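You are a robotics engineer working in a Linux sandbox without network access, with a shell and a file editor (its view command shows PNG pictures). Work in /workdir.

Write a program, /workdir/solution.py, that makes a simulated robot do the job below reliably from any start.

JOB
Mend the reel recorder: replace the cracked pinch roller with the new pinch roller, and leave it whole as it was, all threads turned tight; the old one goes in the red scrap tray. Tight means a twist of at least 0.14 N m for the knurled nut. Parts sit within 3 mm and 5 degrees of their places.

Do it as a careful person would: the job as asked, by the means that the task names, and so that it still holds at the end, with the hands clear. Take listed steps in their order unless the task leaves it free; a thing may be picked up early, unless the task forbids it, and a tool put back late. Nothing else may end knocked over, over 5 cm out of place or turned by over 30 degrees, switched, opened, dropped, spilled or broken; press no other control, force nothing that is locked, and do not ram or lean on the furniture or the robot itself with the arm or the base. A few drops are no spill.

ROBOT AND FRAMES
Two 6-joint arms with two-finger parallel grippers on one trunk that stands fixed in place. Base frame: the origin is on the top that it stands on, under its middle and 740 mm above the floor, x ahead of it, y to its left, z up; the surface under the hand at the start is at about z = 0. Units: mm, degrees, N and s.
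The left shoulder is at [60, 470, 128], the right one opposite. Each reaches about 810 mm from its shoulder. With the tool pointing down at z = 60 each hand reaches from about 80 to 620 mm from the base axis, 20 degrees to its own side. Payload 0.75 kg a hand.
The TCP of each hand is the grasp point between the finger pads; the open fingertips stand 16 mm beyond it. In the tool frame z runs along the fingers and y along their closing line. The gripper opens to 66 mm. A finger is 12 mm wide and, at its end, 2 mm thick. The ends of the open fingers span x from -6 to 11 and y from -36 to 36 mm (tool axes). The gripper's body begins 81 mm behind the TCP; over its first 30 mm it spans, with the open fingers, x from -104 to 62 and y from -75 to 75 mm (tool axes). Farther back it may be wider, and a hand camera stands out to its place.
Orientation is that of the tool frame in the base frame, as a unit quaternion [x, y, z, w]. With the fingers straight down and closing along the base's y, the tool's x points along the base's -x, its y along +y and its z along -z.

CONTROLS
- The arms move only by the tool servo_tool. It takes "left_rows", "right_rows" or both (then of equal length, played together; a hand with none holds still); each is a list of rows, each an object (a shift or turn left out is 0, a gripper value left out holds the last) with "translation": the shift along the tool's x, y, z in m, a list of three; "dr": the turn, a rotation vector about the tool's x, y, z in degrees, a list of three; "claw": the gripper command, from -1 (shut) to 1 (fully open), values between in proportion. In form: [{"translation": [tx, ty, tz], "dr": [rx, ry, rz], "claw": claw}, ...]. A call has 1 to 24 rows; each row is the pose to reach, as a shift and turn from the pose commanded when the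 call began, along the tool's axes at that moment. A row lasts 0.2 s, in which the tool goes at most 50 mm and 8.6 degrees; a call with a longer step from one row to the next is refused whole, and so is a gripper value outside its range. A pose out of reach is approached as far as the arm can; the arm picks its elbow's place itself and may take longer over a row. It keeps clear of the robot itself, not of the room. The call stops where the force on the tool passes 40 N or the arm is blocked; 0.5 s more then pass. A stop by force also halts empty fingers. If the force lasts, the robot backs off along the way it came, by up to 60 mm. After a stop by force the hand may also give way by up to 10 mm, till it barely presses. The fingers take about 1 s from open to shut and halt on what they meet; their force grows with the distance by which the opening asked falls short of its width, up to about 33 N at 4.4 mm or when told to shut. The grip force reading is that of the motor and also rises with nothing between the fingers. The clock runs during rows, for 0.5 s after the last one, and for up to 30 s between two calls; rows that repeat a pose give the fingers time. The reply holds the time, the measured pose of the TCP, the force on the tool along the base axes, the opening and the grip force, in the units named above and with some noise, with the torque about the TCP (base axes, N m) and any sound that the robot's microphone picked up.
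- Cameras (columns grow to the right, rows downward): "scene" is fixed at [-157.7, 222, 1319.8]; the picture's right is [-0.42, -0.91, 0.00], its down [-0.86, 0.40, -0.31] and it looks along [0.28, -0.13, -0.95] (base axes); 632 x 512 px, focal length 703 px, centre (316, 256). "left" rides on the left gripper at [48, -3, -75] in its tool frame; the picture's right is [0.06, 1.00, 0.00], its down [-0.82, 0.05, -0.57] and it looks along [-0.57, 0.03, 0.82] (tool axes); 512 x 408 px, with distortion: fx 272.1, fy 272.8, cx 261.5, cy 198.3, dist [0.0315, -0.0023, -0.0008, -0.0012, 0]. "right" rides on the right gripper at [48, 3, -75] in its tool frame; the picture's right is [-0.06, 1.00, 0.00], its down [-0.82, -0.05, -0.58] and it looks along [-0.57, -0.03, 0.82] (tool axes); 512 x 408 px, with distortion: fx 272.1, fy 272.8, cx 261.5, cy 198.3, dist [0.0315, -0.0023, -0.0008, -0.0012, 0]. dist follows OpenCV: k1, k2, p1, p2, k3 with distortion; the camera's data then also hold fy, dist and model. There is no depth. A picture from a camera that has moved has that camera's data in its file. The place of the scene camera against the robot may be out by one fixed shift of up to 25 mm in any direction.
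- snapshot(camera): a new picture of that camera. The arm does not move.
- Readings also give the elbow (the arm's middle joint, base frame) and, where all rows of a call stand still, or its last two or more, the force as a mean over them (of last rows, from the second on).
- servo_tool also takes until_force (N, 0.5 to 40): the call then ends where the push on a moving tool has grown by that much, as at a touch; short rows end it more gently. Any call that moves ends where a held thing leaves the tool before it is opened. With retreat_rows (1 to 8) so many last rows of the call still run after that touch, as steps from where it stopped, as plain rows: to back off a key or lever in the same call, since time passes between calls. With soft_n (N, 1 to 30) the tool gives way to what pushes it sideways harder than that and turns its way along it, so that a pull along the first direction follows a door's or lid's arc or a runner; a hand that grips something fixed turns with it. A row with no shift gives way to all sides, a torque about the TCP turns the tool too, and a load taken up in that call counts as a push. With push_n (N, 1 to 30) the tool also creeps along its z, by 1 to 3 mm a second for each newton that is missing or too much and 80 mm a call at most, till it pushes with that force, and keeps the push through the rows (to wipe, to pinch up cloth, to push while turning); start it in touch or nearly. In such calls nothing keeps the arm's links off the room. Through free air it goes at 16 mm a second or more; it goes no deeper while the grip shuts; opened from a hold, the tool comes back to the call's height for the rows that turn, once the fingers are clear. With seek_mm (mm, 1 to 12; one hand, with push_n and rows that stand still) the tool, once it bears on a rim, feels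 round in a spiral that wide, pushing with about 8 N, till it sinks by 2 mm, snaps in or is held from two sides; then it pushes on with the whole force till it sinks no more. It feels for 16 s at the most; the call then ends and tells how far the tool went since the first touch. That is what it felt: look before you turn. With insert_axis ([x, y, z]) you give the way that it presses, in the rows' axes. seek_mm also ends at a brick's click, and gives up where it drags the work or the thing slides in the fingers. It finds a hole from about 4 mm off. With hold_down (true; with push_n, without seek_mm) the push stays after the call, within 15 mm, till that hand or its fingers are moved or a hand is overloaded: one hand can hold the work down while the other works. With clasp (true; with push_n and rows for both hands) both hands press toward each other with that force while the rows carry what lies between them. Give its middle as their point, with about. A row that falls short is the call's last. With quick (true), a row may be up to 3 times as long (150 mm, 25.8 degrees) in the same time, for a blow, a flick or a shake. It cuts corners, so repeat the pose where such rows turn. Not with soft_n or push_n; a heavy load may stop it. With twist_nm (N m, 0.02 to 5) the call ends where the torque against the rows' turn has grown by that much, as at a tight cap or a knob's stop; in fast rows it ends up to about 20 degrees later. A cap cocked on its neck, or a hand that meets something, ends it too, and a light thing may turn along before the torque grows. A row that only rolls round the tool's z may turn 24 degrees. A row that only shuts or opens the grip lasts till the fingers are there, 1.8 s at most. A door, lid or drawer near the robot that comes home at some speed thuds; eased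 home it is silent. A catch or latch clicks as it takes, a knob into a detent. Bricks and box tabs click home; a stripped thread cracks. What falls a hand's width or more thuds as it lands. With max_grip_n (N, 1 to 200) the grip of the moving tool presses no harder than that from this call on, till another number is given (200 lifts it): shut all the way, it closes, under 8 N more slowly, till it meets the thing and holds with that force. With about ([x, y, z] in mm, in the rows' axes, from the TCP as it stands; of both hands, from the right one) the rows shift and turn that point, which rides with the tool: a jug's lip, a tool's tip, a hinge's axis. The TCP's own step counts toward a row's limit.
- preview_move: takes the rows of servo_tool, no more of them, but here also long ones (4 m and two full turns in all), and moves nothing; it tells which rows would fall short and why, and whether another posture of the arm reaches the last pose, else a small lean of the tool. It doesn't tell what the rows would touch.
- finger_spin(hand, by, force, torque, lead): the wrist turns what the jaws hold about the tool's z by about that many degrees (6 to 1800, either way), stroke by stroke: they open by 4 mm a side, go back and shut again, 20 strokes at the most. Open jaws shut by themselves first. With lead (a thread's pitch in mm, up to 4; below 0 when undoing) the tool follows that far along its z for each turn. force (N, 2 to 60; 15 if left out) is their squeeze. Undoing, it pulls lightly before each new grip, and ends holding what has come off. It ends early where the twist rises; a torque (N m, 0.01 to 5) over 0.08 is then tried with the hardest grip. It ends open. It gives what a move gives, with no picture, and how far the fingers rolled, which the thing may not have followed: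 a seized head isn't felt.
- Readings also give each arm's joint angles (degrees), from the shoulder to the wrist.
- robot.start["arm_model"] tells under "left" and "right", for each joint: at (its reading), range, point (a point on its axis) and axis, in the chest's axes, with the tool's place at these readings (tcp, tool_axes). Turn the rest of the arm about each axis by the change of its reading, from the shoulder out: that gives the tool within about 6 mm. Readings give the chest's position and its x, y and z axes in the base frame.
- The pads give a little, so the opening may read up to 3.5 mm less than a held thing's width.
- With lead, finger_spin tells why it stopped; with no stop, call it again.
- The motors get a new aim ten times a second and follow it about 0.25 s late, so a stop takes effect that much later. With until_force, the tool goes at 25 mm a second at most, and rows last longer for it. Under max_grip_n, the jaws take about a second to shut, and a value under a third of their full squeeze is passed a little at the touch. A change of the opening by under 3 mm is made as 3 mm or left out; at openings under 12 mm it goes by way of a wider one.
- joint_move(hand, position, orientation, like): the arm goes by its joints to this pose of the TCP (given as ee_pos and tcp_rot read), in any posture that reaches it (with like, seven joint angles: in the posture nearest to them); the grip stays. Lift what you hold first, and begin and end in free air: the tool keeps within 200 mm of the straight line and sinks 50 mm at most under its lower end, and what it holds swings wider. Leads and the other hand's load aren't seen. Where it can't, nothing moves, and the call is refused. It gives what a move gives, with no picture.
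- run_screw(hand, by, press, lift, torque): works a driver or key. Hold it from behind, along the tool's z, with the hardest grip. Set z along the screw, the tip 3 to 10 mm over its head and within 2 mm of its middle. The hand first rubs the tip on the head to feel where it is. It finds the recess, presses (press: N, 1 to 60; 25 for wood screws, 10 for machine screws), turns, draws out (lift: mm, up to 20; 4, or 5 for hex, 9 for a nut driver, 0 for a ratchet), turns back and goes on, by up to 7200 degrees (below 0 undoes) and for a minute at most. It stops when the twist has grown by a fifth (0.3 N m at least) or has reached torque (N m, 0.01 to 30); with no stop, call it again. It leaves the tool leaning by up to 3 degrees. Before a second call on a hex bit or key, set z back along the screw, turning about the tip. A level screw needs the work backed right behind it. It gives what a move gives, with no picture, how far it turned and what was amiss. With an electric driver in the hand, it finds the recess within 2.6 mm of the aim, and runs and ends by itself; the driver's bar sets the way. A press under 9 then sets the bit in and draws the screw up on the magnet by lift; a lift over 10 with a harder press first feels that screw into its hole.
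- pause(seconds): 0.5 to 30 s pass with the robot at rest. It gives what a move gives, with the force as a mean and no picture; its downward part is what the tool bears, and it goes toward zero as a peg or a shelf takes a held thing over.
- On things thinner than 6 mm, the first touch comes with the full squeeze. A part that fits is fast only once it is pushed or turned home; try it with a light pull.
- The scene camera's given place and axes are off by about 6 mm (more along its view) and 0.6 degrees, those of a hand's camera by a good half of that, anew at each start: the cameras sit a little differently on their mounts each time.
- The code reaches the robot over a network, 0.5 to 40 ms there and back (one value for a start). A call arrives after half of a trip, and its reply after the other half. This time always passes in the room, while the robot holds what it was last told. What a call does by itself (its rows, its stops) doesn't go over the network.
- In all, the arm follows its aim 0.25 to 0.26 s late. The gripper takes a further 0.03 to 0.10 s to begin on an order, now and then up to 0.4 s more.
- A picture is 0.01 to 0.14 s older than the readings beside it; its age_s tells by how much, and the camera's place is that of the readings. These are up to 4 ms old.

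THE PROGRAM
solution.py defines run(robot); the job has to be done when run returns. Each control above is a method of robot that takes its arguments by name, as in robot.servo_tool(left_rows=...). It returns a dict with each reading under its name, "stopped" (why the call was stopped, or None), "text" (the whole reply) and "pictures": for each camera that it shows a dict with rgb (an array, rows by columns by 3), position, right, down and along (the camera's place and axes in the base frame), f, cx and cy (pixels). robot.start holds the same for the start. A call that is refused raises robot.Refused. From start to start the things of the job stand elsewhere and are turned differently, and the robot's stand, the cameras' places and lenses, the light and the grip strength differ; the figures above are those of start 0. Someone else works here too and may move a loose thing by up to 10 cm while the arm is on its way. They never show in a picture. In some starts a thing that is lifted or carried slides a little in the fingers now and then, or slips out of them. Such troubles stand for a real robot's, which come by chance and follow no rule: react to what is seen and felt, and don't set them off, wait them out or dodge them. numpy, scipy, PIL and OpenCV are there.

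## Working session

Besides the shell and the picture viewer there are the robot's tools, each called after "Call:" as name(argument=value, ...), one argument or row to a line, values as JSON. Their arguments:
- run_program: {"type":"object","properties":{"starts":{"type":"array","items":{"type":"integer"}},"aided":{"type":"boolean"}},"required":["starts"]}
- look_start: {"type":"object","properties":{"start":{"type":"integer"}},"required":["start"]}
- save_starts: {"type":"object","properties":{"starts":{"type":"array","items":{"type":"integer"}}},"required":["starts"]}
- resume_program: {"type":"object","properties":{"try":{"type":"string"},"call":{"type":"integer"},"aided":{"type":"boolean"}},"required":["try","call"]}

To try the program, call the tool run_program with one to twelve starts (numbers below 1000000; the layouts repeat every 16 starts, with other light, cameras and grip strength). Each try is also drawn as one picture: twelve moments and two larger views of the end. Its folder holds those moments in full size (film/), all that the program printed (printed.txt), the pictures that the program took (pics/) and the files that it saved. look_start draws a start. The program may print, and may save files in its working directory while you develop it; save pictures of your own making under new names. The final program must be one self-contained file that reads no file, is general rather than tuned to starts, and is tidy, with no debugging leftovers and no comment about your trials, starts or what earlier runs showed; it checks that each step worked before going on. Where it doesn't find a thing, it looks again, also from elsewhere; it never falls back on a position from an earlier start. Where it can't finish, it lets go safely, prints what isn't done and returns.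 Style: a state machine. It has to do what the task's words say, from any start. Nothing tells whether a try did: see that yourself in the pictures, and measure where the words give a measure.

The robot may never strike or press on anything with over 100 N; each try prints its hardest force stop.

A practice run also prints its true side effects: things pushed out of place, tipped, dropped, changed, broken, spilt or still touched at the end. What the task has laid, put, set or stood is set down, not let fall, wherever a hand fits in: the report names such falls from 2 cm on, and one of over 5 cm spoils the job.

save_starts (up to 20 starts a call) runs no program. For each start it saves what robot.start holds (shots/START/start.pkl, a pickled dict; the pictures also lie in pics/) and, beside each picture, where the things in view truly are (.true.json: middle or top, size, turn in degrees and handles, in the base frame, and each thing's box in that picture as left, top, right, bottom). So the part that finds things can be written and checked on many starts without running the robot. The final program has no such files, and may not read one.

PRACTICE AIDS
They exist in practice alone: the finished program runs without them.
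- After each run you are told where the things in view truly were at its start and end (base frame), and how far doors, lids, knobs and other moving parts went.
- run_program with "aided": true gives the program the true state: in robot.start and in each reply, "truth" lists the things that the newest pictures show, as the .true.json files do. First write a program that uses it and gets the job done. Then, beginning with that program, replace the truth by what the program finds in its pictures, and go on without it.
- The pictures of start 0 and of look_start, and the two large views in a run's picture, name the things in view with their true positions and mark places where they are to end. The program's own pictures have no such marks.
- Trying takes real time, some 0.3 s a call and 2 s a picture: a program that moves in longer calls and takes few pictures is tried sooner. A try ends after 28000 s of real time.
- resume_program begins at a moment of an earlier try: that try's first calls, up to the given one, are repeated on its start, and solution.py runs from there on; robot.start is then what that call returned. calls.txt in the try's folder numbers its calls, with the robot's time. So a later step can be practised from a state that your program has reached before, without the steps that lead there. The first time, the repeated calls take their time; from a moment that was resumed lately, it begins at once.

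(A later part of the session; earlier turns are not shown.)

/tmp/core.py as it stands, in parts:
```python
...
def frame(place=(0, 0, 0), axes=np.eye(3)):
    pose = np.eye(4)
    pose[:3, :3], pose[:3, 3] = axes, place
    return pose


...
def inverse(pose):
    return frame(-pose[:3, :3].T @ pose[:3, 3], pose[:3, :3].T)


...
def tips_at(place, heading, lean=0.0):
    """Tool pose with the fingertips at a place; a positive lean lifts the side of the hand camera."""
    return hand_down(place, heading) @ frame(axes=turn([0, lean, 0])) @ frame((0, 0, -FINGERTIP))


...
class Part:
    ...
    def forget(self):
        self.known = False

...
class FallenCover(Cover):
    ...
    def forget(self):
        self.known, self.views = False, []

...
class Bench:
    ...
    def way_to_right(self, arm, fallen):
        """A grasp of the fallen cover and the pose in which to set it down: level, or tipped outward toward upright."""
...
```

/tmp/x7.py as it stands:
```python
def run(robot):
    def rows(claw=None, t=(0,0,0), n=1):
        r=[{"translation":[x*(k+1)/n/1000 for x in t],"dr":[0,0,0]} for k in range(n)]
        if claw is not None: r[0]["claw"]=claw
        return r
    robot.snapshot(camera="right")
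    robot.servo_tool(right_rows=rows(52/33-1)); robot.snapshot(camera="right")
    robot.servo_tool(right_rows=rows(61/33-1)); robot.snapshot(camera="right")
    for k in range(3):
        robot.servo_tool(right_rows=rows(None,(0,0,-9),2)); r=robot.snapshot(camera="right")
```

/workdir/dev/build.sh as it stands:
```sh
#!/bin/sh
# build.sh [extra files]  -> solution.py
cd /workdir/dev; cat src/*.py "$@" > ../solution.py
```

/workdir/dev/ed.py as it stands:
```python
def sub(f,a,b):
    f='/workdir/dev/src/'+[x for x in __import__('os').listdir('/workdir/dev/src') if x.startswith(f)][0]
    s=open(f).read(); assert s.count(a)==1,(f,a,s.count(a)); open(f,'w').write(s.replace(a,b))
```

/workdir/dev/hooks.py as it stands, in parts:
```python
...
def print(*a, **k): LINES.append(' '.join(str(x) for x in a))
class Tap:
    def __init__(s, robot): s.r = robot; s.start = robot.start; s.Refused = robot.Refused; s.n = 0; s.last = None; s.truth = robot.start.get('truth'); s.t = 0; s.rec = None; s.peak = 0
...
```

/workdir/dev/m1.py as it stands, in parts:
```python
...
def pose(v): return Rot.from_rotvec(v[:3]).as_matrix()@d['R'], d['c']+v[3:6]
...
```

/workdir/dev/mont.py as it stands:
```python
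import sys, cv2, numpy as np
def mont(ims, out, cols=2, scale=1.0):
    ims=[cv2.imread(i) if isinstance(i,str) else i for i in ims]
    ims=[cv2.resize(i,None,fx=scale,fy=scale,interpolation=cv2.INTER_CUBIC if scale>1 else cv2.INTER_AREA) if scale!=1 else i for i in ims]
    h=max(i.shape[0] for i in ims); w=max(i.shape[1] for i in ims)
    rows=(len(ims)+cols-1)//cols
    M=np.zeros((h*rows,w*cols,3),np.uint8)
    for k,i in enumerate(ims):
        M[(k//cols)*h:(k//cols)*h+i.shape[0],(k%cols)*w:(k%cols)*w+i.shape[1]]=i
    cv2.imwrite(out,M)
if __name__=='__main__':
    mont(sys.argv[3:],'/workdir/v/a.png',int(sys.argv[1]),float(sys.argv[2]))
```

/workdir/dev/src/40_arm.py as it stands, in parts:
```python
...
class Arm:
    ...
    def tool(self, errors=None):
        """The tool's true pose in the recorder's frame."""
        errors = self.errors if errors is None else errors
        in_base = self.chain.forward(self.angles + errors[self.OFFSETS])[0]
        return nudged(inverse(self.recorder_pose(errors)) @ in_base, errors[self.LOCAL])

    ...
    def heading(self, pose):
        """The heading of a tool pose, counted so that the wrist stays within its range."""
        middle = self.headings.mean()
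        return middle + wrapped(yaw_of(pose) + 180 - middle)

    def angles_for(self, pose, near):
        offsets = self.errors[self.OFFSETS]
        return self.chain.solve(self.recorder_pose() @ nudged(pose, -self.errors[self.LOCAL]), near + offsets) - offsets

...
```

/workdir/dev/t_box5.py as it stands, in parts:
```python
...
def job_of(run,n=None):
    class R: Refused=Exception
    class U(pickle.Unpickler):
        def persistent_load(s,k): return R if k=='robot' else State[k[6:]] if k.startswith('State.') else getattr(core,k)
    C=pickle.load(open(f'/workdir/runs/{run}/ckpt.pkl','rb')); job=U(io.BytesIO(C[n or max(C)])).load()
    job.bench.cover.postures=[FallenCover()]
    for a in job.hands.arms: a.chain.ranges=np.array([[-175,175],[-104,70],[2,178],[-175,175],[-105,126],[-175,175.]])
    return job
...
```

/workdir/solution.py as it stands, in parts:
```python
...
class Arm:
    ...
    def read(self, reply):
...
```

```bash
cd /workdir && cp dev/final_042.py solution.py; for s in 1 2 12; do echo "== $s"; grep -E "DROP|plan|Trouble|grip|box True" runs/051_start$s/log.txt | awk '/box True/{last=$0; next} {if(last!="")print last; last=""; print}' | cut -c1-150 | tail -n +2 | head -26; done
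```

```text
== 1
DROP #50 head cover from [113.9  27.4 101.8]
  #64 box True at [267.   53.6  33.6] ang [ 89.3   0.4 -28. ] true (array([267.,  52.,  35.]), 90, 151.0)
  #64 plan r roll 0.0>0.9 grasp lean 1 head 152 goal [209.9  80.   54.9] lean 60 dir 0 cpu 0
  #68 grip head co open 44.8 force 33.0 held [-1.2  0.  46.2]
  #95 grip head co open 44.1 force 32.7 held [-0.7 -0.  28.2]
DROP #104 head cover from [154.7  50.  101.6]
  #118 box True at [179.5  37.   46.3] ang [85.1 10.6 59. ] true (array([180.,  36.,  47.]), 84, -121.0)
  #118 plan r roll 0.1>0.9 grasp lean 7 head 239 goal [209.9  80.   54.9] lean 60 dir 6 cpu 0
  #122 grip head co open 45.6 force 32.6 held [-4.6 -0.  46.7]
  #151 grip head co open 44.1 force 32.4 held [-0.3  0.  28.5]
DROP #161 head cover from [ 20.2 -30.7 120.6]
  #175 box True at [ 42.3   6.9 100. ] ang [-90.7   0.4 -24.8] true (array([ 42.,   7., 101.]), 90, 155.0)
  #175 plan r roll -0.0>-0.0 grasp lean 1 head 155 goal [210.  40.  58.] lean 0 dir -180 cpu 0
  #179 grip head co open 45.2 force 33.2 held [ 0.3 -0.  47.3]
  #201 box True at [211.5  40.3  33.9] ang [-90.1   0.2  -0.4] true (array([212.,  39.,  35.]), 90, -180.0)
  #201 plan r roll -0.0>0.9 grasp lean 0 head -0 goal [209.9  80.   54.9] lean 60 dir -0 cpu 0
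  #206 grip head co open 45.2 force 32.5 held [ 1.   0.  46.7]
  #232 grip head co open 44.1 force 33.0 held [-0.5 -0.  27.9]
== 2
DROP #49 head cover from [ 57.5  -6.6 121.4]
  #63 box True at [62.6 -5.9 94.7] ang [17.2 -0.3 -5.3] true (array([62.1, -5.9, 95. ]), 17, -5.0)
  #63 plan r roll 1.0>1.0 grasp lean 17 head 175 goal [210.  40.  58.] lean 0 dir 0 cpu 0
  #67 grip head co open 44.0 force 32.8 held [-0.4  0.  46. ]
  #91 grip head co open 44.0 force 33.0 held [ 0.1 -0.  27.9]
DROP #100 head cover from [116.5  27.2 101.5]
  #122 box True at [265.4  39.3  35.1] ang [-83.6   0.9   5.7] true (array([266.4,  37.7,  36. ]), 180, -175.0)
  #122 plan r roll 0.1>0.9 grasp lean 6 head 6 goal [209.9  80.   54.9] lean 60 dir -1 cpu 0
  #127 grip head co open 45.1 force 32.9 held [ 0.5 -0.  47. ]
  #151 box True at [221.1  81.2  33.6] ang [-88.9   0.3  92.3] true (array([220.6,  80.9,  35. ]), 90, -88.0)
  #151 plan r roll 0.0>0.9 grasp lean 1 head 92 goal [209.9  80.   54.9] lean 60 dir -0 cpu 0
  #155 grip head co open 44.5 force 32.8 held [ 1.1  0.  45.3]
  #181 grip head co open 44.0 force 33.2 held [-0.4 -0.  27.2]
DROP #191 head cover from [172.1  63.8  93. ]
  #205 box True at [176.7  71.5  61.8] ang [-0.3 30.9  0.3] true (array([176.8,  71.1,  63. ]), 32, -179.0)
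  #205 plan r roll 0.9>1.0 grasp lean 15 head 0 goal [210.  80.  58.] lean 15 dir -0 cpu 0
  #210 grip head co open 44.0 force 32.7 held [12.6  0.  45.2]
  #236 grip head co open 44.0 force 32.9 held [ 0.  -0.  27.4]
== 12
DROP #48 head cover from [ 37.4 -21.2 121.4]
  #62 box True at [28.6  4.1 99.7] ang [-88.2   0.3   0.5] true (array([ 29.8,   3.9, 101. ]), 90, 1.0)
  #62 plan r roll 0.0>0.9 grasp lean 2 head 1 goal [209.9  80.   54.9] lean 60 dir -0 cpu 0
  #67 grip head co open 45.0 force 31.7 held [-0.6  0.  48.5]
  #92 grip head co open 44.1 force 31.8 held [ 0.3  0.  28.4]
DROP #100 head cover from [192.8  75.3  90. ]
  #115 grip head co open 44.1 force 32.0 held [ 0.6  0.  28.2]
DROP #125 head cover from [113.4  27.5 102.6]
  #139 box True at [276.6  21.3  33.5] ang [95.   0.8 -0.2] true (array([277.4,  21.5,  36. ]), 180, 179.0)
  #139 plan r roll -0.1>0.9 grasp lean 5 head 180 goal [209.9  80.   54.9] lean 60 dir 0 cpu 0
  #143 grip head co open 44.7 force 31.2 held [-0.2  0.  46.4]
  #168 box True at [216.3  78.2  33.6] ang [ 95.2  -0.3 -87.9] true (array([214.6,  79.4,  35. ]), 90, 92.0)
  #168 plan r roll -0.1>0.9 grasp lean 5 head 92 goal [209.9  80.   54.9] lean 60 dir -0 cpu 0
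  #172 grip head co open 46.5 force 31.5 held [ 0.1  0.  46.4]
Trouble the fingers did not get hold of the head cover
  #187 box True at [218.   78.2  33.1] ang [ 96.7   0.4 -88.2] true (array([215.6,  79.2,  35. ]), 90, 92.0)
  #187 plan r roll -0.1>0.9 grasp lean 7 head 92 goal [209.9  80.   54.9] lean 60 dir 0 cpu 0
  #191 grip head co open 47.1 force 31.9 held [-0.6  0.  46.3]
Trouble the fingers did not get hold of the head cover
  #205 box True at [216.   78.7  33.9] ang [ 84.   -0.4 -87.9] true (array([216.8,  79.9,  35. ]), 90, 92.0)
  #205 plan r roll 0.1>0.9 grasp lean 6 head 92 goal [209.9  80.   54.9] lean 60 dir -0 cpu 0
  #209 grip head co open 43.8 force 32.3 held [ 0.7  0.  45.7]
  #234 grip head co open 44.1 force 31.7 held [ 0.6  0.  27.4]
```

```bash
cd /workdir/dev; python3 - <<'EOF'
from ed import sub
sub('35', '''        super().__init__()
        self.mounted = False
        self.forget()
''', '''        super().__init__()
        self.width, self.mounted = self.height, False
        self.forget()
''')
EOF
cat > t_box6.py <<'EOF'
from t_box5 import *
for run in ('048_start6','048_start8','048_start11'):
  job=job_of(run); arm=job.hands.arms[1]; b=job.bench; f=b.cover.postures[0]
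  arm.angles=arm.angles_for(tips_at((150*arm.sign,-10,170),arm.headings.mean()),arm.angles)
  for ang in ([90,0,10],[-90,0,10],[180,0,70],[20,-25,0]):
    f.pose=frame((-200,70,35 if ang[0]!=20 else 60),Rotation.from_euler('xyz',ang,degrees=True).as_matrix())@inverse(f.MIDDLE)
    try:
        g,face,goal=b.way_to_right(arm,f)
        print(run[4:],ang,'%.1f>%.1f'%(f.pose[2,2],(goal@inverse(g)@f.pose)[2,2]),'head %.0f'%arm.heading(g),goal[:3,3].round(),goal[:3,2],arm.angles_for(goal,arm.angles+np.eye(6)[5]*(arm.heading(arm.tool())-arm.heading(goal))).round())
    except Trouble as e: print(run,ang,e)
EOF
python3 t_box6.py; sed -n '/^_way = /,/^Hands.let_go = lg/p' x6.py > x7.py; ./build.sh hooks.py x7.py
```

```text
start6 [90, 0, 10] 0.0>0.9 head 10 [-210.   80.   55.] [ 0.87 -0.   -0.5 ] [ 29.  16. 130.  88.  54. -48.]
start6 [-90, 0, 10] 0.0>0.0 head 10 [-210.   40.   58.] [ 0.  0. -1.] [ 56.  12. 109.  -1.  60. -39.]
start6 [180, 0, 70] -1.0>-0.5 head 70 [-210.   60.   55.] [ 0.87 -0.   -0.5 ] [ 30.  13. 134.  91.  53. -50.]
start6 [20, -25, 0] 0.9>1.0 head 5 [-210.   80.   58.] [-0.23  0.   -0.97] [ 56.  22.  94. -10.  75. -36.]
start8 [90, 0, 10] 0.0>0.9 head 10 [-210.   80.   55.] [ 0.87 -0.   -0.5 ] [ 26.   1. 154. 111.  46. -61.]
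start8 [-90, 0, 10] 0.0>0.0 head 10 [-210.   40.   58.] [ 0.  0. -1.] [ 57.   1. 123.  -2.  55. -19.]
start8 [180, 0, 70] -1.0>-0.5 head 70 [-210.   60.   55.] [ 0.87 -0.   -0.5 ] [ 30.  -1. 157. 116.  45. -64.]
start8 [20, -25, 0] 0.9>1.0 head 5 [-210.   80.   58.] [-0.23  0.   -0.97] [ 53.  11. 111.  -7.  70. -20.]
start11 [90, 0, 10] 0.0>0.9 head 10 [-210.   80.   55.] [ 0.87 -0.   -0.5 ] [ 17.  23. 115.  83.  60. -39.]
start11 [-90, 0, 10] 0.0>0.0 head 10 [-210.   40.   58.] [ 0.  0. -1.] [ 42.  17. 100.   6.  62. -49.]
start11 [180, 0, 70] -1.0>-0.5 head 70 [-210.   60.   55.] [ 0.87 -0.   -0.5 ] [ 18.  21. 119.  84.  59. -41.]
start11 [20, -25, 0] 0.9>1.0 head 5 [-210.   80.   58.] [-0.23  0.   -0.97] [ 44.  28.  84.  -5.  76. -45.]
```

Call:
run_program(
  starts=[75],
  aided=true,
)

```text
start 75: the program ran to its end; ended at 605 s after 491 calls; force stops 0; side effects: none; picture: runs/052_start75/film.png
truly, at the start (base frame, mm): reel recorder middle [293.0, -27.0, 58.0], turned -96.0 degrees; new pinch roller middle [257.0, 169.0, 19.0], turned -96.0 degrees; head cover middle [250.0, -22.0, 90.0], turned -96.0 degrees; red scrap tray top [226.0, -240.0, 16.0], turned -96.0 degrees; red scrap tray middle [226.0, -240.0, 22.0], turned -96.0 degrees; recorder project board middle [311.0, -28.0, 6.0], turned -96.0 degrees; recorder leaflet middle [588.0, 27.0, 133.0], turned -89.0 degrees
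truly, at the end (base frame, mm): reel recorder middle [293.0, -26.0, 58.0], turned -96.0 degrees; new pinch roller middle [244.0, -45.0, 81.0], turned -96.0 degrees; knurled nut middle [244.0, -45.0, 101.0], turned -90.0 degrees; head cover middle [250.0, -22.0, 90.0], turned -96.0 degrees; cracked pinch roller middle [228.0, -241.0, 23.0], turned -96.0 degrees; red scrap tray top [226.0, -240.0, 16.0], turned -96.0 degrees; red scrap tray middle [226.0, -240.0, 22.0], turned -96.0 degrees; orange t-shirt middle [470.0, 494.0, 39.0], its own corners (two of the hem, then the upper outer ends) [[465.0, 413.0, 6.0], [447.0, 489.0, 5.0], [568.0, 510.0, 5.0], [397.0, 433.0, 7.0]], the middle of its top edge [523.0, 586.0, 6.0], 17% lying open; wash tub middle [480.0, 485.0, 43.0], turned -90.0 degrees; recorder project board middle [311.0, -28.0, 6.0], turned -96.0 degrees
```

```bash
cd /workdir && cp dev/final_042.py solution.py; grep -E "box|plan|release|Trouble|SEARCH|TEXT|grip head|tight|mended|Not done|hand head" runs/052_start75/log.txt | cut -c1-200 | head -30
```

```text
  #35 grip head co open 44.0 force 32.1 held [-1.   0.  28.2]
  #37 TEXT ['heard: pop']
  #39 hand head co ok d=[ 0.1 -0.   0.2  0.   0.1  0.4] n=138 s=0.98 fits=1 err [-1.4  0.7 -0.2] tilt 0 open 44.0
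  #43 hand head co ok d=[ 0.8  0.2  6.4 -0.3  1.4 -0.3] n=134 s=0.94 fits=21 err [-0.5  0.  -0.6] tilt 2 open 44.0
#327 t=402.9 tighten_nut
The knurled nut is turned tight, with 0.31 N m.
  #458 grip head co open 44.0 force 32.7 held [-0.4  0.  27.7]
  #460 hand head co ok d=[ 0.   0.2 -0.3 -0.3 -0.4  0.2] n=129 s=0.93 fits=1 err [-2.3  0.9 -0.9] tilt 0 open 44.0
  #464 hand head co ok d=[-0.4 -0.1  0.   0.1  0.3  0. ] n=136 s=0.97 fits=1 err [-1.   0.3 -0.4] tilt 0 open 44.0
  #466 hand head co ok d=[-0.1 -0.   0.   0.   0.   0. ] n=137 s=0.98 fits=1 err [-1.3 -0.2 -0.5] tilt 0 open 44.0
  #476 hand head co ok d=[ 0.   0.   0.  -0.  -0.1 -0. ] n=137 s=0.98 fits=1 err [-0.8 -0.2 -0.6] tilt 0 open 44.0
  #479 TEXT ['heard: snap']
The recorder is mended.
```

```bash
cd /workdir/dev; ./build.sh; awk 'length>120{print FILENAME": "FNR": "length": "$0}' src/*.py; python3 -m pyflakes ../solution.py 2>&1 | head; python3 - <<'EOF'
import re,ast
s=open('/workdir/solution.py').read(); t=ast.parse(s)
names=set()
for n in ast.walk(t):
    if isinstance(n,(ast.FunctionDef,ast.ClassDef)): names.add(n.name)
    if isinstance(n,ast.Name) and isinstance(n.ctx,ast.Store): names.add(n.id)
    if isinstance(n,ast.Attribute) and isinstance(n.ctx,ast.Store): names.add(n.attr)
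print([n for n in names if len(re.findall(r'\b'+n+r'\b',s))<2])
print([l.strip() for l in s.splitlines() if 'print(' in l or 'open(' in l.replace('_open(','')])
EOF
diff <(cat src_042/*.py) <(cat src/*.py) | grep -c '^[<>]'; diff <(cat src_042/10* src_042/30* src_042/40* src_042/70*) <(cat src/10* src/30* src/40* src/70*); diff src_042/60_hands.py src/60_hands.py | grep '^<'; diff src_042/35_parts.py src/35_parts.py | grep '^<'; cp final_042.py ../solution.py
```

```text
src/35_parts.py: 442: 121:         """Tool poses that take it across, the handiest first, each with its pose as if the gripped face were the top."""
python3.13: No module named pyflakes
[]
['print(f"Trouble in the step \'{self.state.value}\': {trouble}.")', 'print(f"Further trouble: {trouble}.")', 'print(f"The knurled nut is turned tight, with {max(stiff):.2f} N m.")', 'print("Not done: " + "; ".join(left) + "." if left else "The recorder is mended.")']
268
30,31c30,32
<     """Points of the frame `pose`, expressed in its parent frame."""
<     return np.asarray(points, float) @ pose[:3, :3].T + pose[:3, 3]
---
>     """Points of the frame `pose`, or of each of a stack of such, expressed in the parent frame."""
>     shift = pose[:3, 3] if pose.ndim == 2 else pose[:, None, :3, 3]
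>     return np.asarray(points, float) @ np.swapaxes(pose[..., :3, :3], -1, -2) + shift
261a263,281
> def signs_of_dark_things(view, blur):
>     """Blurred maps of the slope of brightness, of edge_field, of what is not hidden, and of how black it is."""
>     shown = cv2.erode((~view.blind).astype(np.uint8), np.ones((3, 3), np.uint8))
>     bright = view.rgb.max(2)
>     pallor = (bright + 1.5 * np.ptp(view.rgb, axis=2)) / np.median(bright[shown > 0])
>     down, right = np.gradient(np.log(bright + 15))
>     maps = [np.sqrt(blur) * (right + 1j * down) / (np.hypot(right, down) + 0.04), np.sqrt(blur) * edge_field(view.rgb),
>             shown, np.clip((0.75 - pallor) / 0.3, -1, 1)]
>     maps = (np.stack(maps, -1) * shown[..., None]).astype(np.complex64)
>     return cv2.GaussianBlur(maps.view(np.float32), (0, 0), blur).view(np.complex64)
> 
> 
> def sampled(maps, pixels):
>     """The values of maps at pixels given as complex numbers; zero outside the picture."""
>     row, column = (np.clip(np.rint(along) + 1, 0, size + 1).astype(int)
>                    for along, size in zip((pixels.imag, pixels.real), maps.shape))
>     return np.pad(maps, ((1, 1), (1, 1), (0, 0)))[row, column]
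> 
> 
335c355
<         self.at = np.array(model["at"])[JOINTS]
---
>         self.at, self.ranges = np.array(model["at"])[JOINTS], np.array(model["range"])[JOINTS]
350a371,374
>     def spare(self, angles):
>         """How many degrees the joints stay short of the ends of their ranges."""
>         return np.min((np.asarray(angles)[..., None] - self.ranges) * (1, -1))
> 
460a485,494
>     def can_take(self, pose):
>         """Whether the joints reach a leaning pose with room to spare, the wrist well bent and clear of the shoulder."""
>         roll = np.eye(6)[5] * (self.heading(self.tool()) - self.heading(pose))
>         try:
>             angles = self.angles_for(pose, self.angles + roll)
>         except Trouble:
>             return False
>         return (self.stretch(pose) < 1 and np.hypot(*self.from_shoulder(pose)[:2]) > 150
>                 and self.chain.spare(angles) > 6 and angles[4] > 25)
> 
616a651,652
>         if self.chain.spare(path) < -4:
>             raise Trouble(f"a joint of the {self.side} arm would run against its end")
871c907
<         arm.move(raised(arm.tool(), np.clip(165 - arm.tool()[2, 3], 0, 150)), 50, free=False)
---
>         arm.move(raised(arm.tool(), np.clip(165 - arm.tool()[2, 3], 40, 150)), 50, free=False)
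<             posture.known = False
<             viewpoint = tips_at((spot[0] + aside, spot[1] - 30, 150), 90 + swing)
<             if part.holder:
<     # --- righting a disc that has fallen
<     def set_right(self, disc, fallen):
<         """Turns it by a quarter: from upside down onto its rim, or from its rim onto its foot."""
<         disc.mounted = False
<             if fallen is disc.on_rim:
<             disc.pose, fallen.known = frame(fallen.place), False
<     def candidates(self, view, centre, reach, level):
<         stripe = carry_outline(frame((0, 0, level)), COVER_STRIPE)
<         yaws = yaw_of(self.pose) + np.arange(-88, 90, 4)
<         found = search_outline(view, stripe, np.asarray(centre), (reach, reach), level + self.height, yaws, 0.7)
<         return [upright((x, y, level), yaw) for _, x, y, yaw in found[:3]]
< 
<     def fits_around(self, view, bench, centre, reach):
<         """Tries it flat on each surface, and then propped up on something."""
<         poses = [pose for level in LEVELS + (40.0, 92.0) for pose in self.candidates(view, centre, reach, level)]
<         fits = [self.fit(view, pose, LYING, (4, 3, 2)) for pose in poses
<                 if abs(bench.surface(pose[:2, 3], self) - pose[2, 3]) < 3]
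<         if not any(fit.sure for fit in fits):
<             fits = [self.fit(view, pose, PROPPED, (9, 6, 4, 3, 2)) for pose in poses]
<         return fits
```

```bash
cd /workdir/dev; python3 - <<'EOF'
from ed import sub
sub('35', '"""Tool poses that take it across, the handiest first, each with its pose as if the gripped face were the top."""', '"""Tool poses that take it across, the handiest first, each with its pose as if that face were its top."""')
EOF
./build.sh; cp ../solution.py final_053.py; rm -rf src_053; cp -r src src_053; wc -l ../solution.py; python3 -c "
import runpy; print('run' in runpy.run_path('/workdir/solution.py'))"
```

```text
2066 ../solution.py
True
```

Call:
run_program(
  starts=[80,81,82,83,84,85,86,87,88,89,90,91],
)

```text
start 80: the program ran to its end; ended at 603 s after 482 calls; force stops 0; side effects: none; picture: runs/053_start80/film.png
truly, at the start (base frame, mm): reel recorder middle [207.0, 6.0, 58.0], turned -98.0 degrees; new pinch roller middle [178.0, 202.0, 19.0], turned -98.0 degrees; head cover middle [165.0, 12.0, 90.0], turned -98.0 degrees; red scrap tray top [135.0, -206.0, 16.0], turned -98.0 degrees; recorder leaflet middle [553.0, 101.0, 133.0], turned -90.0 degrees; recorder project board middle [225.0, 4.0, 6.0], turned -98.0 degrees; red scrap tray middle [135.0, -206.0, 22.0], turned -98.0 degrees
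truly, at the end (base frame, mm): reel recorder middle [207.0, 6.0, 58.0], turned -98.0 degrees; new pinch roller middle [159.0, -11.0, 81.0], turned -98.0 degrees; knurled nut middle [159.0, -11.0, 101.0], turned -90.0 degrees; head cover middle [165.0, 12.0, 90.0], turned -98.0 degrees; cracked pinch roller middle [136.0, -207.0, 23.0], turned -99.0 degrees; red scrap tray top [135.0, -206.0, 16.0], turned -98.0 degrees; red scrap tray middle [135.0, -206.0, 22.0], turned -98.0 degrees; orange t-shirt middle [420.0, 544.0, 39.0], its own corners (two of the hem, then the upper outer ends) [[416.0, 463.0, 6.0], [397.0, 539.0, 5.0], [518.0, 560.0, 5.0], [347.0, 483.0, 7.0]], the middle of its top edge [473.0, 636.0, 6.0], 17% lying open; wash tub middle [430.0, 535.0, 43.0], turned -90.0 degrees; recorder leaflet middle [553.0, 101.0, 133.0], turned -90.0 degrees
The knurled nut is turned tight, with 0.28 N m.
The recorder is mended.

start 81: the program ran to its end; ended at 626 s after 508 calls; force stops 0; side effects: none; picture: runs/053_start81/film.png
truly, at the start (base frame, mm): reel recorder middle [204.0, -60.0, 58.0], turned -90.0 degrees; new pinch roller middle [148.0, 130.0, 19.0], turned -90.0 degrees; head cover middle [161.0, -60.0, 90.0], turned -90.0 degrees; red scrap tray top [161.0, -280.0, 16.0], turned -90.0 degrees; orange t-shirt middle [470.0, 494.0, 39.0], its own corners (two of the hem, then the upper outer ends) [[465.0, 413.0, 6.0], [447.0, 489.0, 5.0], [568.0, 510.0, 5.0], [397.0, 433.0, 7.0]], the middle of its top edge [523.0, 586.0, 6.0], 17% lying open; wash tub middle [480.0, 485.0, 43.0], turned -90.0 degrees; red scrap tray middle [161.0, -280.0, 22.0], turned -90.0 degrees
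truly, at the end (base frame, mm): reel recorder middle [204.0, -60.0, 58.0], turned -90.0 degrees; new pinch roller middle [158.0, -84.0, 81.0], turned -90.0 degrees; head cover middle [161.0, -60.0, 90.0], turned -90.0 degrees; cracked pinch roller middle [162.0, -281.0, 23.0], turned -91.0 degrees; red scrap tray top [161.0, -280.0, 16.0], turned -90.0 degrees; red scrap tray middle [161.0, -280.0, 22.0], turned -90.0 degrees; orange t-shirt middle [470.0, 494.0, 39.0], its own corners (two of the hem, then the upper outer ends) [[465.0, 413.0, 6.0], [447.0, 489.0, 5.0], [568.0, 510.0, 5.0], [397.0, 433.0, 7.0]], the middle of its top edge [523.0, 586.0, 6.0], 17% lying open; wash tub middle [480.0, 485.0, 43.0], turned -90.0 degrees; recorder project board middle [222.0, -60.0, 6.0], turned -90.0 degrees; recorder leaflet middle [552.0, 113.0, 133.0], turned -101.0 degrees
The knurled nut is turned tight, with 0.41 N m.
The recorder is mended.

start 82: the program ran to its end; ended at 920 s after 766 calls; force stops 1, the hardest at 40 N; side effects: none; picture: runs/053_start82/film.png
truly, at the start (base frame, mm): reel recorder middle [210.0, -28.0, 58.0], turned -91.0 degrees; new pinch roller middle [157.0, 163.0, 19.0], turned -91.0 degrees; head cover middle [167.0, -27.0, 90.0], turned -91.0 degrees; red scrap tray top [164.0, -247.0, 16.0], turned -91.0 degrees; recorder leaflet middle [495.0, 108.0, 133.0], turned -91.0 degrees; red scrap tray middle [164.0, -247.0, 22.0], turned -91.0 degrees; recorder project board middle [228.0, -28.0, 6.0], turned -91.0 degrees
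truly, at the end (base frame, mm): reel recorder middle [210.0, -27.0, 58.0], turned -91.0 degrees; new pinch roller middle [163.0, -51.0, 81.0], turned -91.0 degrees; knurled nut middle [163.0, -51.0, 101.0], turned -84.0 degrees; head cover middle [167.0, -27.0, 90.0], turned -91.0 degrees; cracked pinch roller middle [165.0, -246.0, 23.0], turned -131.0 degrees; red scrap tray top [164.0, -247.0, 16.0], turned -91.0 degrees; red scrap tray middle [164.0, -247.0, 22.0], turned -91.0 degrees; orange t-shirt middle [420.0, 544.0, 39.0], its own corners (two of the hem, then the upper outer ends) [[415.0, 463.0, 6.0], [397.0, 539.0, 5.0], [518.0, 560.0, 5.0], [347.0, 483.0, 7.0]], the middle of its top edge [473.0, 636.0, 6.0], 17% lying open; wash tub middle [430.0, 535.0, 43.0], turned -90.0 degrees; recorder leaflet middle [495.0, 108.0, 133.0], turned -91.0 degrees; recorder project board middle [228.0, -28.0, 6.0], turned -91.0 degrees
Trouble in the step 'lift off the dust washer': the right arm was stopped (stopped in row 2 (right hand): the force on the tool passed its limit at 40 N (the readings are from after the stop); the commanded pose is now the measured one).
The knurled nut is turned tight, with 0.31 N m.
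Trouble in the step 'snap the head cover home': the right arm was stopped (stopped in row 4 (right hand): the held thing left the tool; the commanded pose is now the measured one).
The recorder is mended.

start 83: the program ran to its end; ended at 569 s after 457 calls; force stops 0; side effects: none; picture: runs/053_start83/film.png
truly, at the start (base frame, mm): reel recorder middle [259.0, -4.0, 58.0], turned -79.0 degrees; new pinch roller middle [168.0, 172.0, 19.0], turned -79.0 degrees; head cover middle [217.0, -12.0, 90.0], turned -79.0 degrees; red scrap tray top [259.0, -228.0, 16.0], turned -79.0 degrees; recorder project board middle [277.0, -1.0, 6.0], turned -79.0 degrees; red scrap tray middle [259.0, -228.0, 22.0], turned -79.0 degrees; recorder leaflet middle [576.0, -60.0, 133.0], turned -91.0 degrees
truly, at the end (base frame, mm): reel recorder middle [259.0, -4.0, 58.0], turned -79.0 degrees; new pinch roller middle [218.0, -36.0, 81.0], turned -80.0 degrees; dust washer middle [218.0, -36.0, 91.0], turned -75.0 degrees; knurled nut middle [218.0, -36.0, 101.0], turned -70.0 degrees; head cover middle [217.0, -12.0, 90.0], turned -79.0 degrees; cracked pinch roller middle [258.0, -228.0, 23.0], turned -77.0 degrees; red scrap tray top [259.0, -228.0, 16.0], turned -79.0 degrees; red scrap tray middle [259.0, -228.0, 22.0], turned -79.0 degrees; orange t-shirt middle [470.0, 544.0, 39.0], its own corners (two of the hem, then the upper outer ends) [[466.0, 463.0, 6.0], [447.0, 539.0, 5.0], [568.0, 560.0, 5.0], [397.0, 483.0, 7.0]], the middle of its top edge [523.0, 636.0, 6.0], 17% lying open; wash tub middle [480.0, 535.0, 43.0], turned -90.0 degrees
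The knurled nut is turned tight, with 0.30 N m.
The recorder is mended.

start 84: the program ran to its end; ended at 252 s after 104 calls; force stops 0; side effects: none; picture: runs/053_start84/film.png
truly, at the start (base frame, mm): reel recorder middle [252.0, -26.0, 58.0], turned -88.0 degrees; new pinch roller middle [189.0, 162.0, 19.0], turned -88.0 degrees; head cover middle [209.0, -28.0, 90.0], turned -88.0 degrees; red scrap tray top [218.0, -248.0, 16.0], turned -88.0 degrees; red scrap tray middle [218.0, -248.0, 22.0], turned -88.0 degrees; recorder leaflet middle [534.0, 170.0, 133.0], turned -87.0 degrees; recorder project board middle [270.0, -26.0, 6.0], turned -88.0 degrees
truly, at the end (base frame, mm): reel recorder middle [252.0, -26.0, 58.0], turned -88.0 degrees; new pinch roller middle [189.0, 162.0, 19.0], turned -88.0 degrees; knurled nut middle [207.0, -52.0, 101.0], turned -88.0 degrees; head cover middle [238.0, -183.0, 51.0], turned 2.0 degrees; cracked pinch roller middle [207.0, -52.0, 81.0], turned -88.0 degrees; red scrap tray top [218.0, -248.0, 16.0], turned -88.0 degrees; red scrap tray middle [218.0, -248.0, 22.0], turned -88.0 degrees; orange t-shirt middle [420.0, 544.0, 39.0], its own corners (two of the hem, then the upper outer ends) [[416.0, 463.0, 6.0], [397.0, 539.0, 5.0], [518.0, 560.0, 5.0], [347.0, 483.0, 7.0]], the middle of its top edge [473.0, 636.0, 6.0], 17% lying open; wash tub middle [430.0, 535.0, 43.0], turned -90.0 degrees; recorder leaflet middle [534.0, 170.0, 133.0], turned -87.0 degrees; recorder project board middle [270.0, -26.0, 6.0], turned -88.0 degrees
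Trouble in the step 'take off the head cover': the right arm was stopped (stopped in row 8 (right hand): the held thing left the tool; the commanded pose is now the measured one).
Trouble in the step 'take off the head cover': the fingers cannot get at the head cover.
Trouble in the step 'take off the head cover': the fingers cannot get at the head cover.
Trouble in the step 'take off the head cover': the fingers cannot get at the head cover.
Trouble in the step 'take off the head cover': the fingers cannot get at the head cover.
Not done: take off the head cover; unscrew the knurled nut; lift off the dust washer; put the cracked roller in the scrap tray; fit the new roller; put the dust washer back; put the knurled nut back; turn the knurled nut tight; snap the head cover home; check that the cracked roller lies in the tray.

start 85: the program ran to its end; ended at 625 s after 501 calls; force stops 0; side effects: none; picture: runs/053_start85/film.png
truly, at the start (base frame, mm): reel recorder middle [231.0, -46.0, 58.0], turned -82.0 degrees; new pinch roller middle [147.0, 134.0, 19.0], turned -82.0 degrees; head cover middle [189.0, -52.0, 90.0], turned -82.0 degrees; red scrap tray top [221.0, -269.0, 16.0], turned -82.0 degrees; orange t-shirt middle [470.0, 444.0, 39.0], its own corners (two of the hem, then the upper outer ends) [[465.0, 363.0, 6.0], [447.0, 439.0, 5.0], [568.0, 460.0, 5.0], [397.0, 383.0, 7.0]], the middle of its top edge [523.0, 536.0, 6.0], 17% lying open; wash tub middle [480.0, 435.0, 43.0], turned -90.0 degrees; red scrap tray middle [221.0, -269.0, 22.0], turned -82.0 degrees; recorder project board middle [249.0, -43.0, 6.0], turned -82.0 degrees
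truly, at the end (base frame, mm): reel recorder middle [231.0, -46.0, 58.0], turned -82.0 degrees; new pinch roller middle [189.0, -76.0, 81.0], turned -87.0 degrees; head cover middle [189.0, -52.0, 90.0], turned -82.0 degrees; cracked pinch roller middle [222.0, -271.0, 23.0], turned -82.0 degrees; red scrap tray top [221.0, -269.0, 16.0], turned -82.0 degrees; red scrap tray middle [221.0, -269.0, 22.0], turned -82.0 degrees; orange t-shirt middle [470.0, 444.0, 39.0], its own corners (two of the hem, then the upper outer ends) [[465.0, 363.0, 6.0], [447.0, 439.0, 5.0], [568.0, 460.0, 5.0], [397.0, 383.0, 7.0]], the middle of its top edge [523.0, 536.0, 6.0], 17% lying open; wash tub middle [480.0, 435.0, 43.0], turned -90.0 degrees; recorder project board middle [249.0, -43.0, 6.0], turned -82.0 degrees
The knurled nut is turned tight, with 0.31 N m.
The recorder is mended.

start 86: the program ran to its end; ended at 582 s after 460 calls; force stops 0; side effects: none; picture: runs/053_start86/film.png
truly, at the start (base frame, mm): reel recorder middle [206.0, -46.0, 58.0], turned -97.0 degrees; new pinch roller middle [171.0, 149.0, 19.0], turned -96.0 degrees; head cover middle [164.0, -42.0, 90.0], turned -97.0 degrees; red scrap tray top [140.0, -260.0, 16.0], turned -96.0 degrees; recorder project board middle [224.0, -48.0, 6.0], turned -96.0 degrees; red scrap tray middle [140.0, -260.0, 22.0], turned -96.0 degrees; recorder leaflet middle [598.0, 48.0, 133.0], turned -90.0 degrees
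truly, at the end (base frame, mm): reel recorder middle [206.0, -46.0, 58.0], turned -97.0 degrees; new pinch roller middle [158.0, -64.0, 81.0], turned -96.0 degrees; knurled nut middle [158.0, -64.0, 101.0], turned -88.0 degrees; head cover middle [164.0, -41.0, 90.0], turned -97.0 degrees; cracked pinch roller middle [140.0, -260.0, 23.0], turned -97.0 degrees; red scrap tray top [140.0, -260.0, 16.0], turned -97.0 degrees; red scrap tray middle [140.0, -260.0, 22.0], turned -97.0 degrees; orange t-shirt middle [470.0, 494.0, 39.0], its own corners (two of the hem, then the upper outer ends) [[465.0, 413.0, 6.0], [447.0, 489.0, 5.0], [568.0, 510.0, 5.0], [397.0, 433.0, 7.0]], the middle of its top edge [523.0, 586.0, 6.0], 17% lying open; wash tub middle [480.0, 485.0, 43.0], turned -90.0 degrees; recorder project board middle [224.0, -48.0, 6.0], turned -97.0 degrees
The knurled nut is turned tight, with 0.28 N m.
The recorder is mended.

start 87: the program ran to its end; ended at 637 s after 504 calls; force stops 0; side effects: none; picture: runs/053_start87/film.png
truly, at the start (base frame, mm): reel recorder middle [229.0, 40.0, 58.0], turned -80.0 degrees; new pinch roller middle [139.0, 217.0, 19.0], turned -80.0 degrees; head cover middle [186.0, 33.0, 90.0], turned -80.0 degrees; red scrap tray top [226.0, -184.0, 16.0], turned -80.0 degrees; red scrap tray middle [226.0, -184.0, 22.0], turned -80.0 degrees; recorder project board middle [246.0, 43.0, 6.0], turned -80.0 degrees; recorder leaflet middle [553.0, 178.0, 133.0], turned -93.0 degrees
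truly, at the end (base frame, mm): reel recorder middle [228.0, 39.0, 58.0], turned -80.0 degrees; new pinch roller middle [187.0, 7.0, 81.0], turned -80.0 degrees; knurled nut middle [187.0, 7.0, 101.0], turned -70.0 degrees; head cover middle [186.0, 32.0, 90.0], turned -80.0 degrees; cracked pinch roller middle [228.0, -185.0, 23.0], turned -79.0 degrees; red scrap tray top [226.0, -184.0, 16.0], turned -80.0 degrees; red scrap tray middle [226.0, -184.0, 22.0], turned -80.0 degrees; orange t-shirt middle [470.0, 544.0, 39.0], its own corners (two of the hem, then the upper outer ends) [[466.0, 463.0, 6.0], [447.0, 539.0, 5.0], [568.0, 560.0, 5.0], [397.0, 483.0, 7.0]], the middle of its top edge [523.0, 636.0, 6.0], 17% lying open; wash tub middle [480.0, 535.0, 43.0], turned -90.0 degrees; recorder leaflet middle [553.0, 178.0, 133.0], turned -93.0 degrees; recorder project board middle [246.0, 43.0, 6.0], turned -80.0 degrees
The knurled nut is turned tight, with 0.39 N m.
The recorder is mended.

start 88: the program ran to its end; ended at 619 s after 503 calls; force stops 0; side effects: none; picture: runs/053_start88/film.png
truly, at the start (base frame, mm): reel recorder middle [246.0, -3.0, 58.0], turned -77.0 degrees; new pinch roller middle [147.0, 168.0, 19.0], turned -77.0 degrees; head cover middle [204.0, -13.0, 90.0], turned -77.0 degrees; red scrap tray top [256.0, -227.0, 16.0], turned -77.0 degrees; red scrap tray middle [256.0, -227.0, 22.0], turned -77.0 degrees; recorder project board middle [264.0, 1.0, 6.0], turned -77.0 degrees; recorder leaflet middle [590.0, -17.0, 133.0], turned -95.0 degrees
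truly, at the end (base frame, mm): reel recorder middle [246.0, -3.0, 58.0], turned -77.0 degrees; new pinch roller middle [207.0, -37.0, 81.0], turned -76.0 degrees; knurled nut middle [207.0, -37.0, 101.0], turned -67.0 degrees; head cover middle [204.0, -13.0, 90.0], turned -77.0 degrees; cracked pinch roller middle [257.0, -227.0, 23.0], turned -76.0 degrees; red scrap tray top [256.0, -227.0, 16.0], turned -77.0 degrees; red scrap tray middle [256.0, -227.0, 22.0], turned -77.0 degrees; orange t-shirt middle [470.0, 494.0, 39.0], its own corners (two of the hem, then the upper outer ends) [[465.0, 413.0, 6.0], [447.0, 489.0, 5.0], [568.0, 510.0, 5.0], [397.0, 433.0, 7.0]], the middle of its top edge [523.0, 586.0, 6.0], 17% lying open; wash tub middle [480.0, 485.0, 43.0], turned -90.0 degrees
The knurled nut is turned tight, with 0.27 N m.
The recorder is mended.

start 89: the program ran to its end; ended at 603 s after 471 calls; force stops 0; side effects: none; picture: runs/053_start89/film.png
truly, at the start (base frame, mm): reel recorder middle [195.0, 11.0, 58.0], turned -94.0 degrees; new pinch roller middle [151.0, 204.0, 19.0], turned -94.0 degrees; head cover middle [152.0, 14.0, 90.0], turned -94.0 degrees; red scrap tray top [138.0, -206.0, 16.0], turned -94.0 degrees; recorder project board middle [213.0, 10.0, 6.0], turned -94.0 degrees; red scrap tray middle [138.0, -206.0, 22.0], turned -94.0 degrees; recorder leaflet middle [563.0, 18.0, 133.0], turned -91.0 degrees; orange t-shirt middle [470.0, 494.0, 39.0], its own corners (two of the hem, then the upper outer ends) [[465.0, 413.0, 6.0], [447.0, 489.0, 5.0], [568.0, 510.0, 5.0], [397.0, 433.0, 7.0]], the middle of its top edge [523.0, 586.0, 6.0], 17% lying open; wash tub middle [480.0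, 485.0, 43.0], turned -90.0 degrees
truly, at the end (base frame, mm): reel recorder middle [195.0, 10.0, 58.0], turned -94.0 degrees; new pinch roller middle [147.0, -11.0, 81.0], turned -100.0 degrees; knurled nut middle [148.0, -11.0, 101.0], turned -84.0 degrees; head cover middle [152.0, 13.0, 90.0], turned -94.0 degrees; cracked pinch roller middle [139.0, -208.0, 23.0], turned -87.0 degrees; red scrap tray top [139.0, -206.0, 16.0], turned -94.0 degrees; red scrap tray middle [139.0, -206.0, 22.0], turned -94.0 degrees; wash tub middle [480.0, 485.0, 43.0], turned -90.0 degrees
The knurled nut is turned tight, with 0.28 N m.
The recorder is mended.

start 90: the program ran to its end; ended at 670 s after 528 calls; force stops 0; side effects: none; picture: runs/053_start90/film.png
truly, at the start (base frame, mm): reel recorder middle [255.0, 1.0, 58.0], turned -92.0 degrees; new pinch roller middle [203.0, 193.0, 19.0], turned -92.0 degrees; head cover middle [212.0, 3.0, 90.0], turned -92.0 degrees; red scrap tray top [206.0, -217.0, 16.0], turned -92.0 degrees; red scrap tray middle [206.0, -217.0, 22.0], turned -92.0 degrees; recorder project board middle [273.0, 1.0, 6.0], turned -92.0 degrees; recorder leaflet middle [587.0, -63.0, 133.0], turned -95.0 degrees; orange t-shirt middle [470.0, 444.0, 39.0], its own corners (two of the hem, then the upper outer ends) [[465.0, 363.0, 6.0], [447.0, 439.0, 5.0], [568.0, 460.0, 5.0], [397.0, 383.0, 7.0]], the middle of its top edge [523.0, 536.0, 6.0], 17% lying open; wash tub middle [480.0, 435.0, 43.0], turned -90.0 degrees
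truly, at the end (base frame, mm): reel recorder middle [255.0, 2.0, 58.0], turned -92.0 degrees; new pinch roller middle [208.0, -20.0, 81.0], turned -91.0 degrees; knurled nut middle [208.0, -21.0, 101.0], turned -84.0 degrees; head cover middle [212.0, 3.0, 90.0], turned -92.0 degrees; cracked pinch roller middle [206.0, -217.0, 23.0], turned -93.0 degrees; red scrap tray top [206.0, -217.0, 16.0], turned -92.0 degrees; red scrap tray middle [206.0, -217.0, 22.0], turned -92.0 degrees; orange t-shirt middle [470.0, 444.0, 39.0], its own corners (two of the hem, then the upper outer ends) [[465.0, 363.0, 6.0], [447.0, 439.0, 5.0], [568.0, 460.0, 5.0], [397.0, 383.0, 7.0]], the middle of its top edge [523.0, 536.0, 6.0], 17% lying open; wash tub middle [480.0, 435.0, 43.0], turned -90.0 degrees
The knurled nut is turned tight, with 0.28 N m.
The recorder is mended.

start 91: the program ran to its end; ended at 616 s after 492 calls; force stops 0; side effects: none; picture: runs/053_start91/film.png
truly, at the start (base frame, mm): reel recorder middle [293.0, -27.0, 58.0], turned -96.0 degrees; new pinch roller middle [257.0, 169.0, 19.0], turned -96.0 degrees; head cover middle [250.0, -22.0, 90.0], turned -96.0 degrees; red scrap tray top [226.0, -240.0, 16.0], turned -96.0 degrees; red scrap tray middle [226.0, -240.0, 22.0], turned -96.0 degrees; recorder project board middle [311.0, -28.0, 6.0], turned -96.0 degrees; recorder leaflet middle [588.0, 27.0, 133.0], turned -89.0 degrees
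truly, at the end (base frame, mm): reel recorder middle [293.0, -27.0, 58.0], turned -96.0 degrees; new pinch roller middle [244.0, -45.0, 81.0], turned -75.0 degrees; knurled nut middle [244.0, -45.0, 101.0], turned -89.0 degrees; head cover middle [250.0, -22.0, 90.0], turned -96.0 degrees; cracked pinch roller middle [228.0, -242.0, 23.0], turned -96.0 degrees; red scrap tray top [226.0, -241.0, 16.0], turned -96.0 degrees; red scrap tray middle [226.0, -241.0, 22.0], turned -96.0 degrees; orange t-shirt middle [470.0, 494.0, 39.0], its own corners (two of the hem, then the upper outer ends) [[465.0, 413.0, 6.0], [447.0, 489.0, 5.0], [568.0, 510.0, 5.0], [397.0, 433.0, 7.0]], the middle of its top edge [523.0, 586.0, 6.0], 17% lying open; wash tub middle [480.0, 485.0, 43.0], turned -90.0 degrees; recorder project board middle [311.0, -29.0, 6.0], turned -96.0 degrees
The knurled nut is turned tight, with 0.28 N m.
The recorder is mended.
```

```bash
cd /workdir; ls runs/053_start84/pics | grep png | tail -12 | tr '\n' ' '; cd runs/053_start84/pics; python3 /workdir/dev/mont.py 3 0.9 $(ls *_right.png | tail -5 | head -3); grep -n "stop\|joint_move" ../../053_start82/calls.txt | head -20
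```

```text
097_right.png 100_right.png 104_right.png 106_right.png 108_right.png 112_right.png 115_right.png 119_right.png 121_right.png 123_right.png 127_right.png 130_right.png 1:1 0.8 s joint_move
2:2 1.5 s joint_move
187:187 253.2 s joint_move
665:665 806.9 s joint_move
716:716 856.5 s joint_move
```

View /workdir/v/a.png

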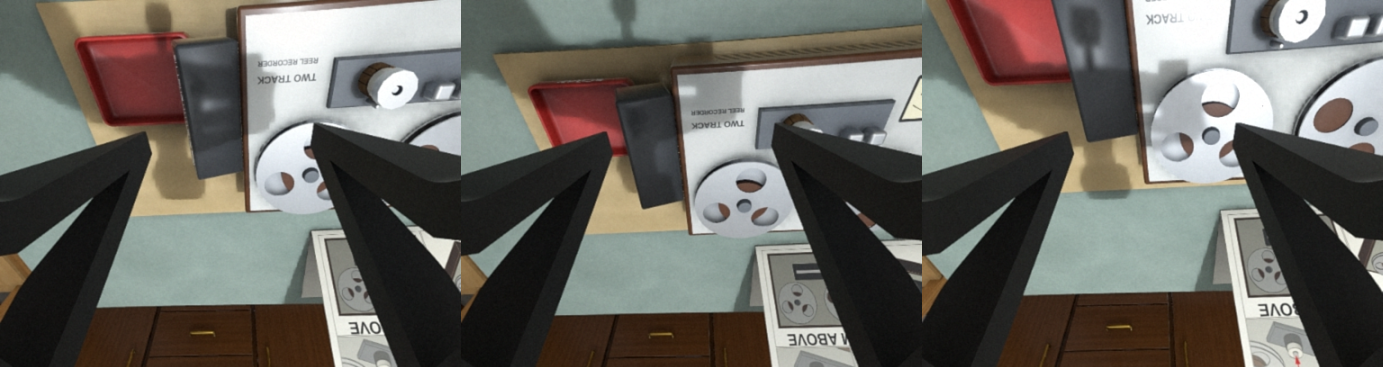

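```bash
cd /workdir; grep -n "joint_move" runs/053_start84/calls.txt; sed -n '/^def ckpt/,$p' dev/hooks.py | cut -c1-220
```

```text
1:1 0.8 s joint_move
2:2 1.5 s joint_move
45:45 69.3 s joint_move
def ckpt(job):
    robot = job.robot
    class P(pickle.Pickler):
        def persistent_id(s, o):
            if o is robot: return 'robot'
            if isinstance(o, type) and globals().get(o.__name__) is o and o.__module__ == Arm.__module__: return o.__name__
            if isinstance(o, State): return 'State.' + o.name
    f = io.BytesIO(); P(f).dump(job); CK[robot.n] = f.getvalue()
def restore(robot, run, n):
    class U(pickle.Unpickler):
        def persistent_load(s, k): return robot if k == 'robot' else State[k[6:]] if k.startswith('State.') else globals()[k]
    robot.n = n
    return U(io.BytesIO(pickle.load(open('/workdir/runs/%s/ckpt.pkl' % run, 'rb'))[n])).load()
def wrap_step(name):
    f = getattr(Job, name)
    def step(self):
        ckpt(self); print(f'#{self.robot.n} t={self.robot.t} {name}')
        try: return f(self)
        except Exception as e:
            if not isinstance(e, (Trouble, self.robot.Refused)): print('CRASH', traceback.format_exc())
            raise
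    step.__name__ = name; setattr(Job, name, step)
for _s in list(State)[:-1]: wrap_step(_s.name.lower())
RESUME = None
def run(robot):
    robot = Tap(robot)
    job = JOB[0] = restore(robot, *RESUME) if RESUME else Job(robot)
    try: job.run()
    except Exception: print('CRASH', traceback.format_exc())
    finally:
        s = [e[3] for e in EVENTS if e[0] == 'settle']
        print(f'END calls {robot.n} t={robot.t} looks {len(LOG)} settle tries mean {np.mean(s or [0]):.1f} cpu {time.process_time():.0f}')
        open('log.txt', 'w').write('\n'.join(LINES) + '\n')
        for l in [l for l in LINES if l.startswith(('Trouble', 'Further', 'CRASH', 'Not done'))][:6]: builtins.print(l[-160:])
        pickle.dump(LOG, open('looks.pkl', 'wb')); pickle.dump(CK, open('ckpt.pkl', 'wb'))
```

Call:
save_starts(
  starts=[75,82,84],
)

```text
shots/75: start.pkl, pics/000_scene.true.json, pics/000_right.true.json, pics/000_left.true.json
shots/82: start.pkl, pics/000_scene.true.json, pics/000_right.true.json, pics/000_left.true.json
shots/84: start.pkl, pics/000_scene.true.json, pics/000_right.true.json, pics/000_left.true.json
```

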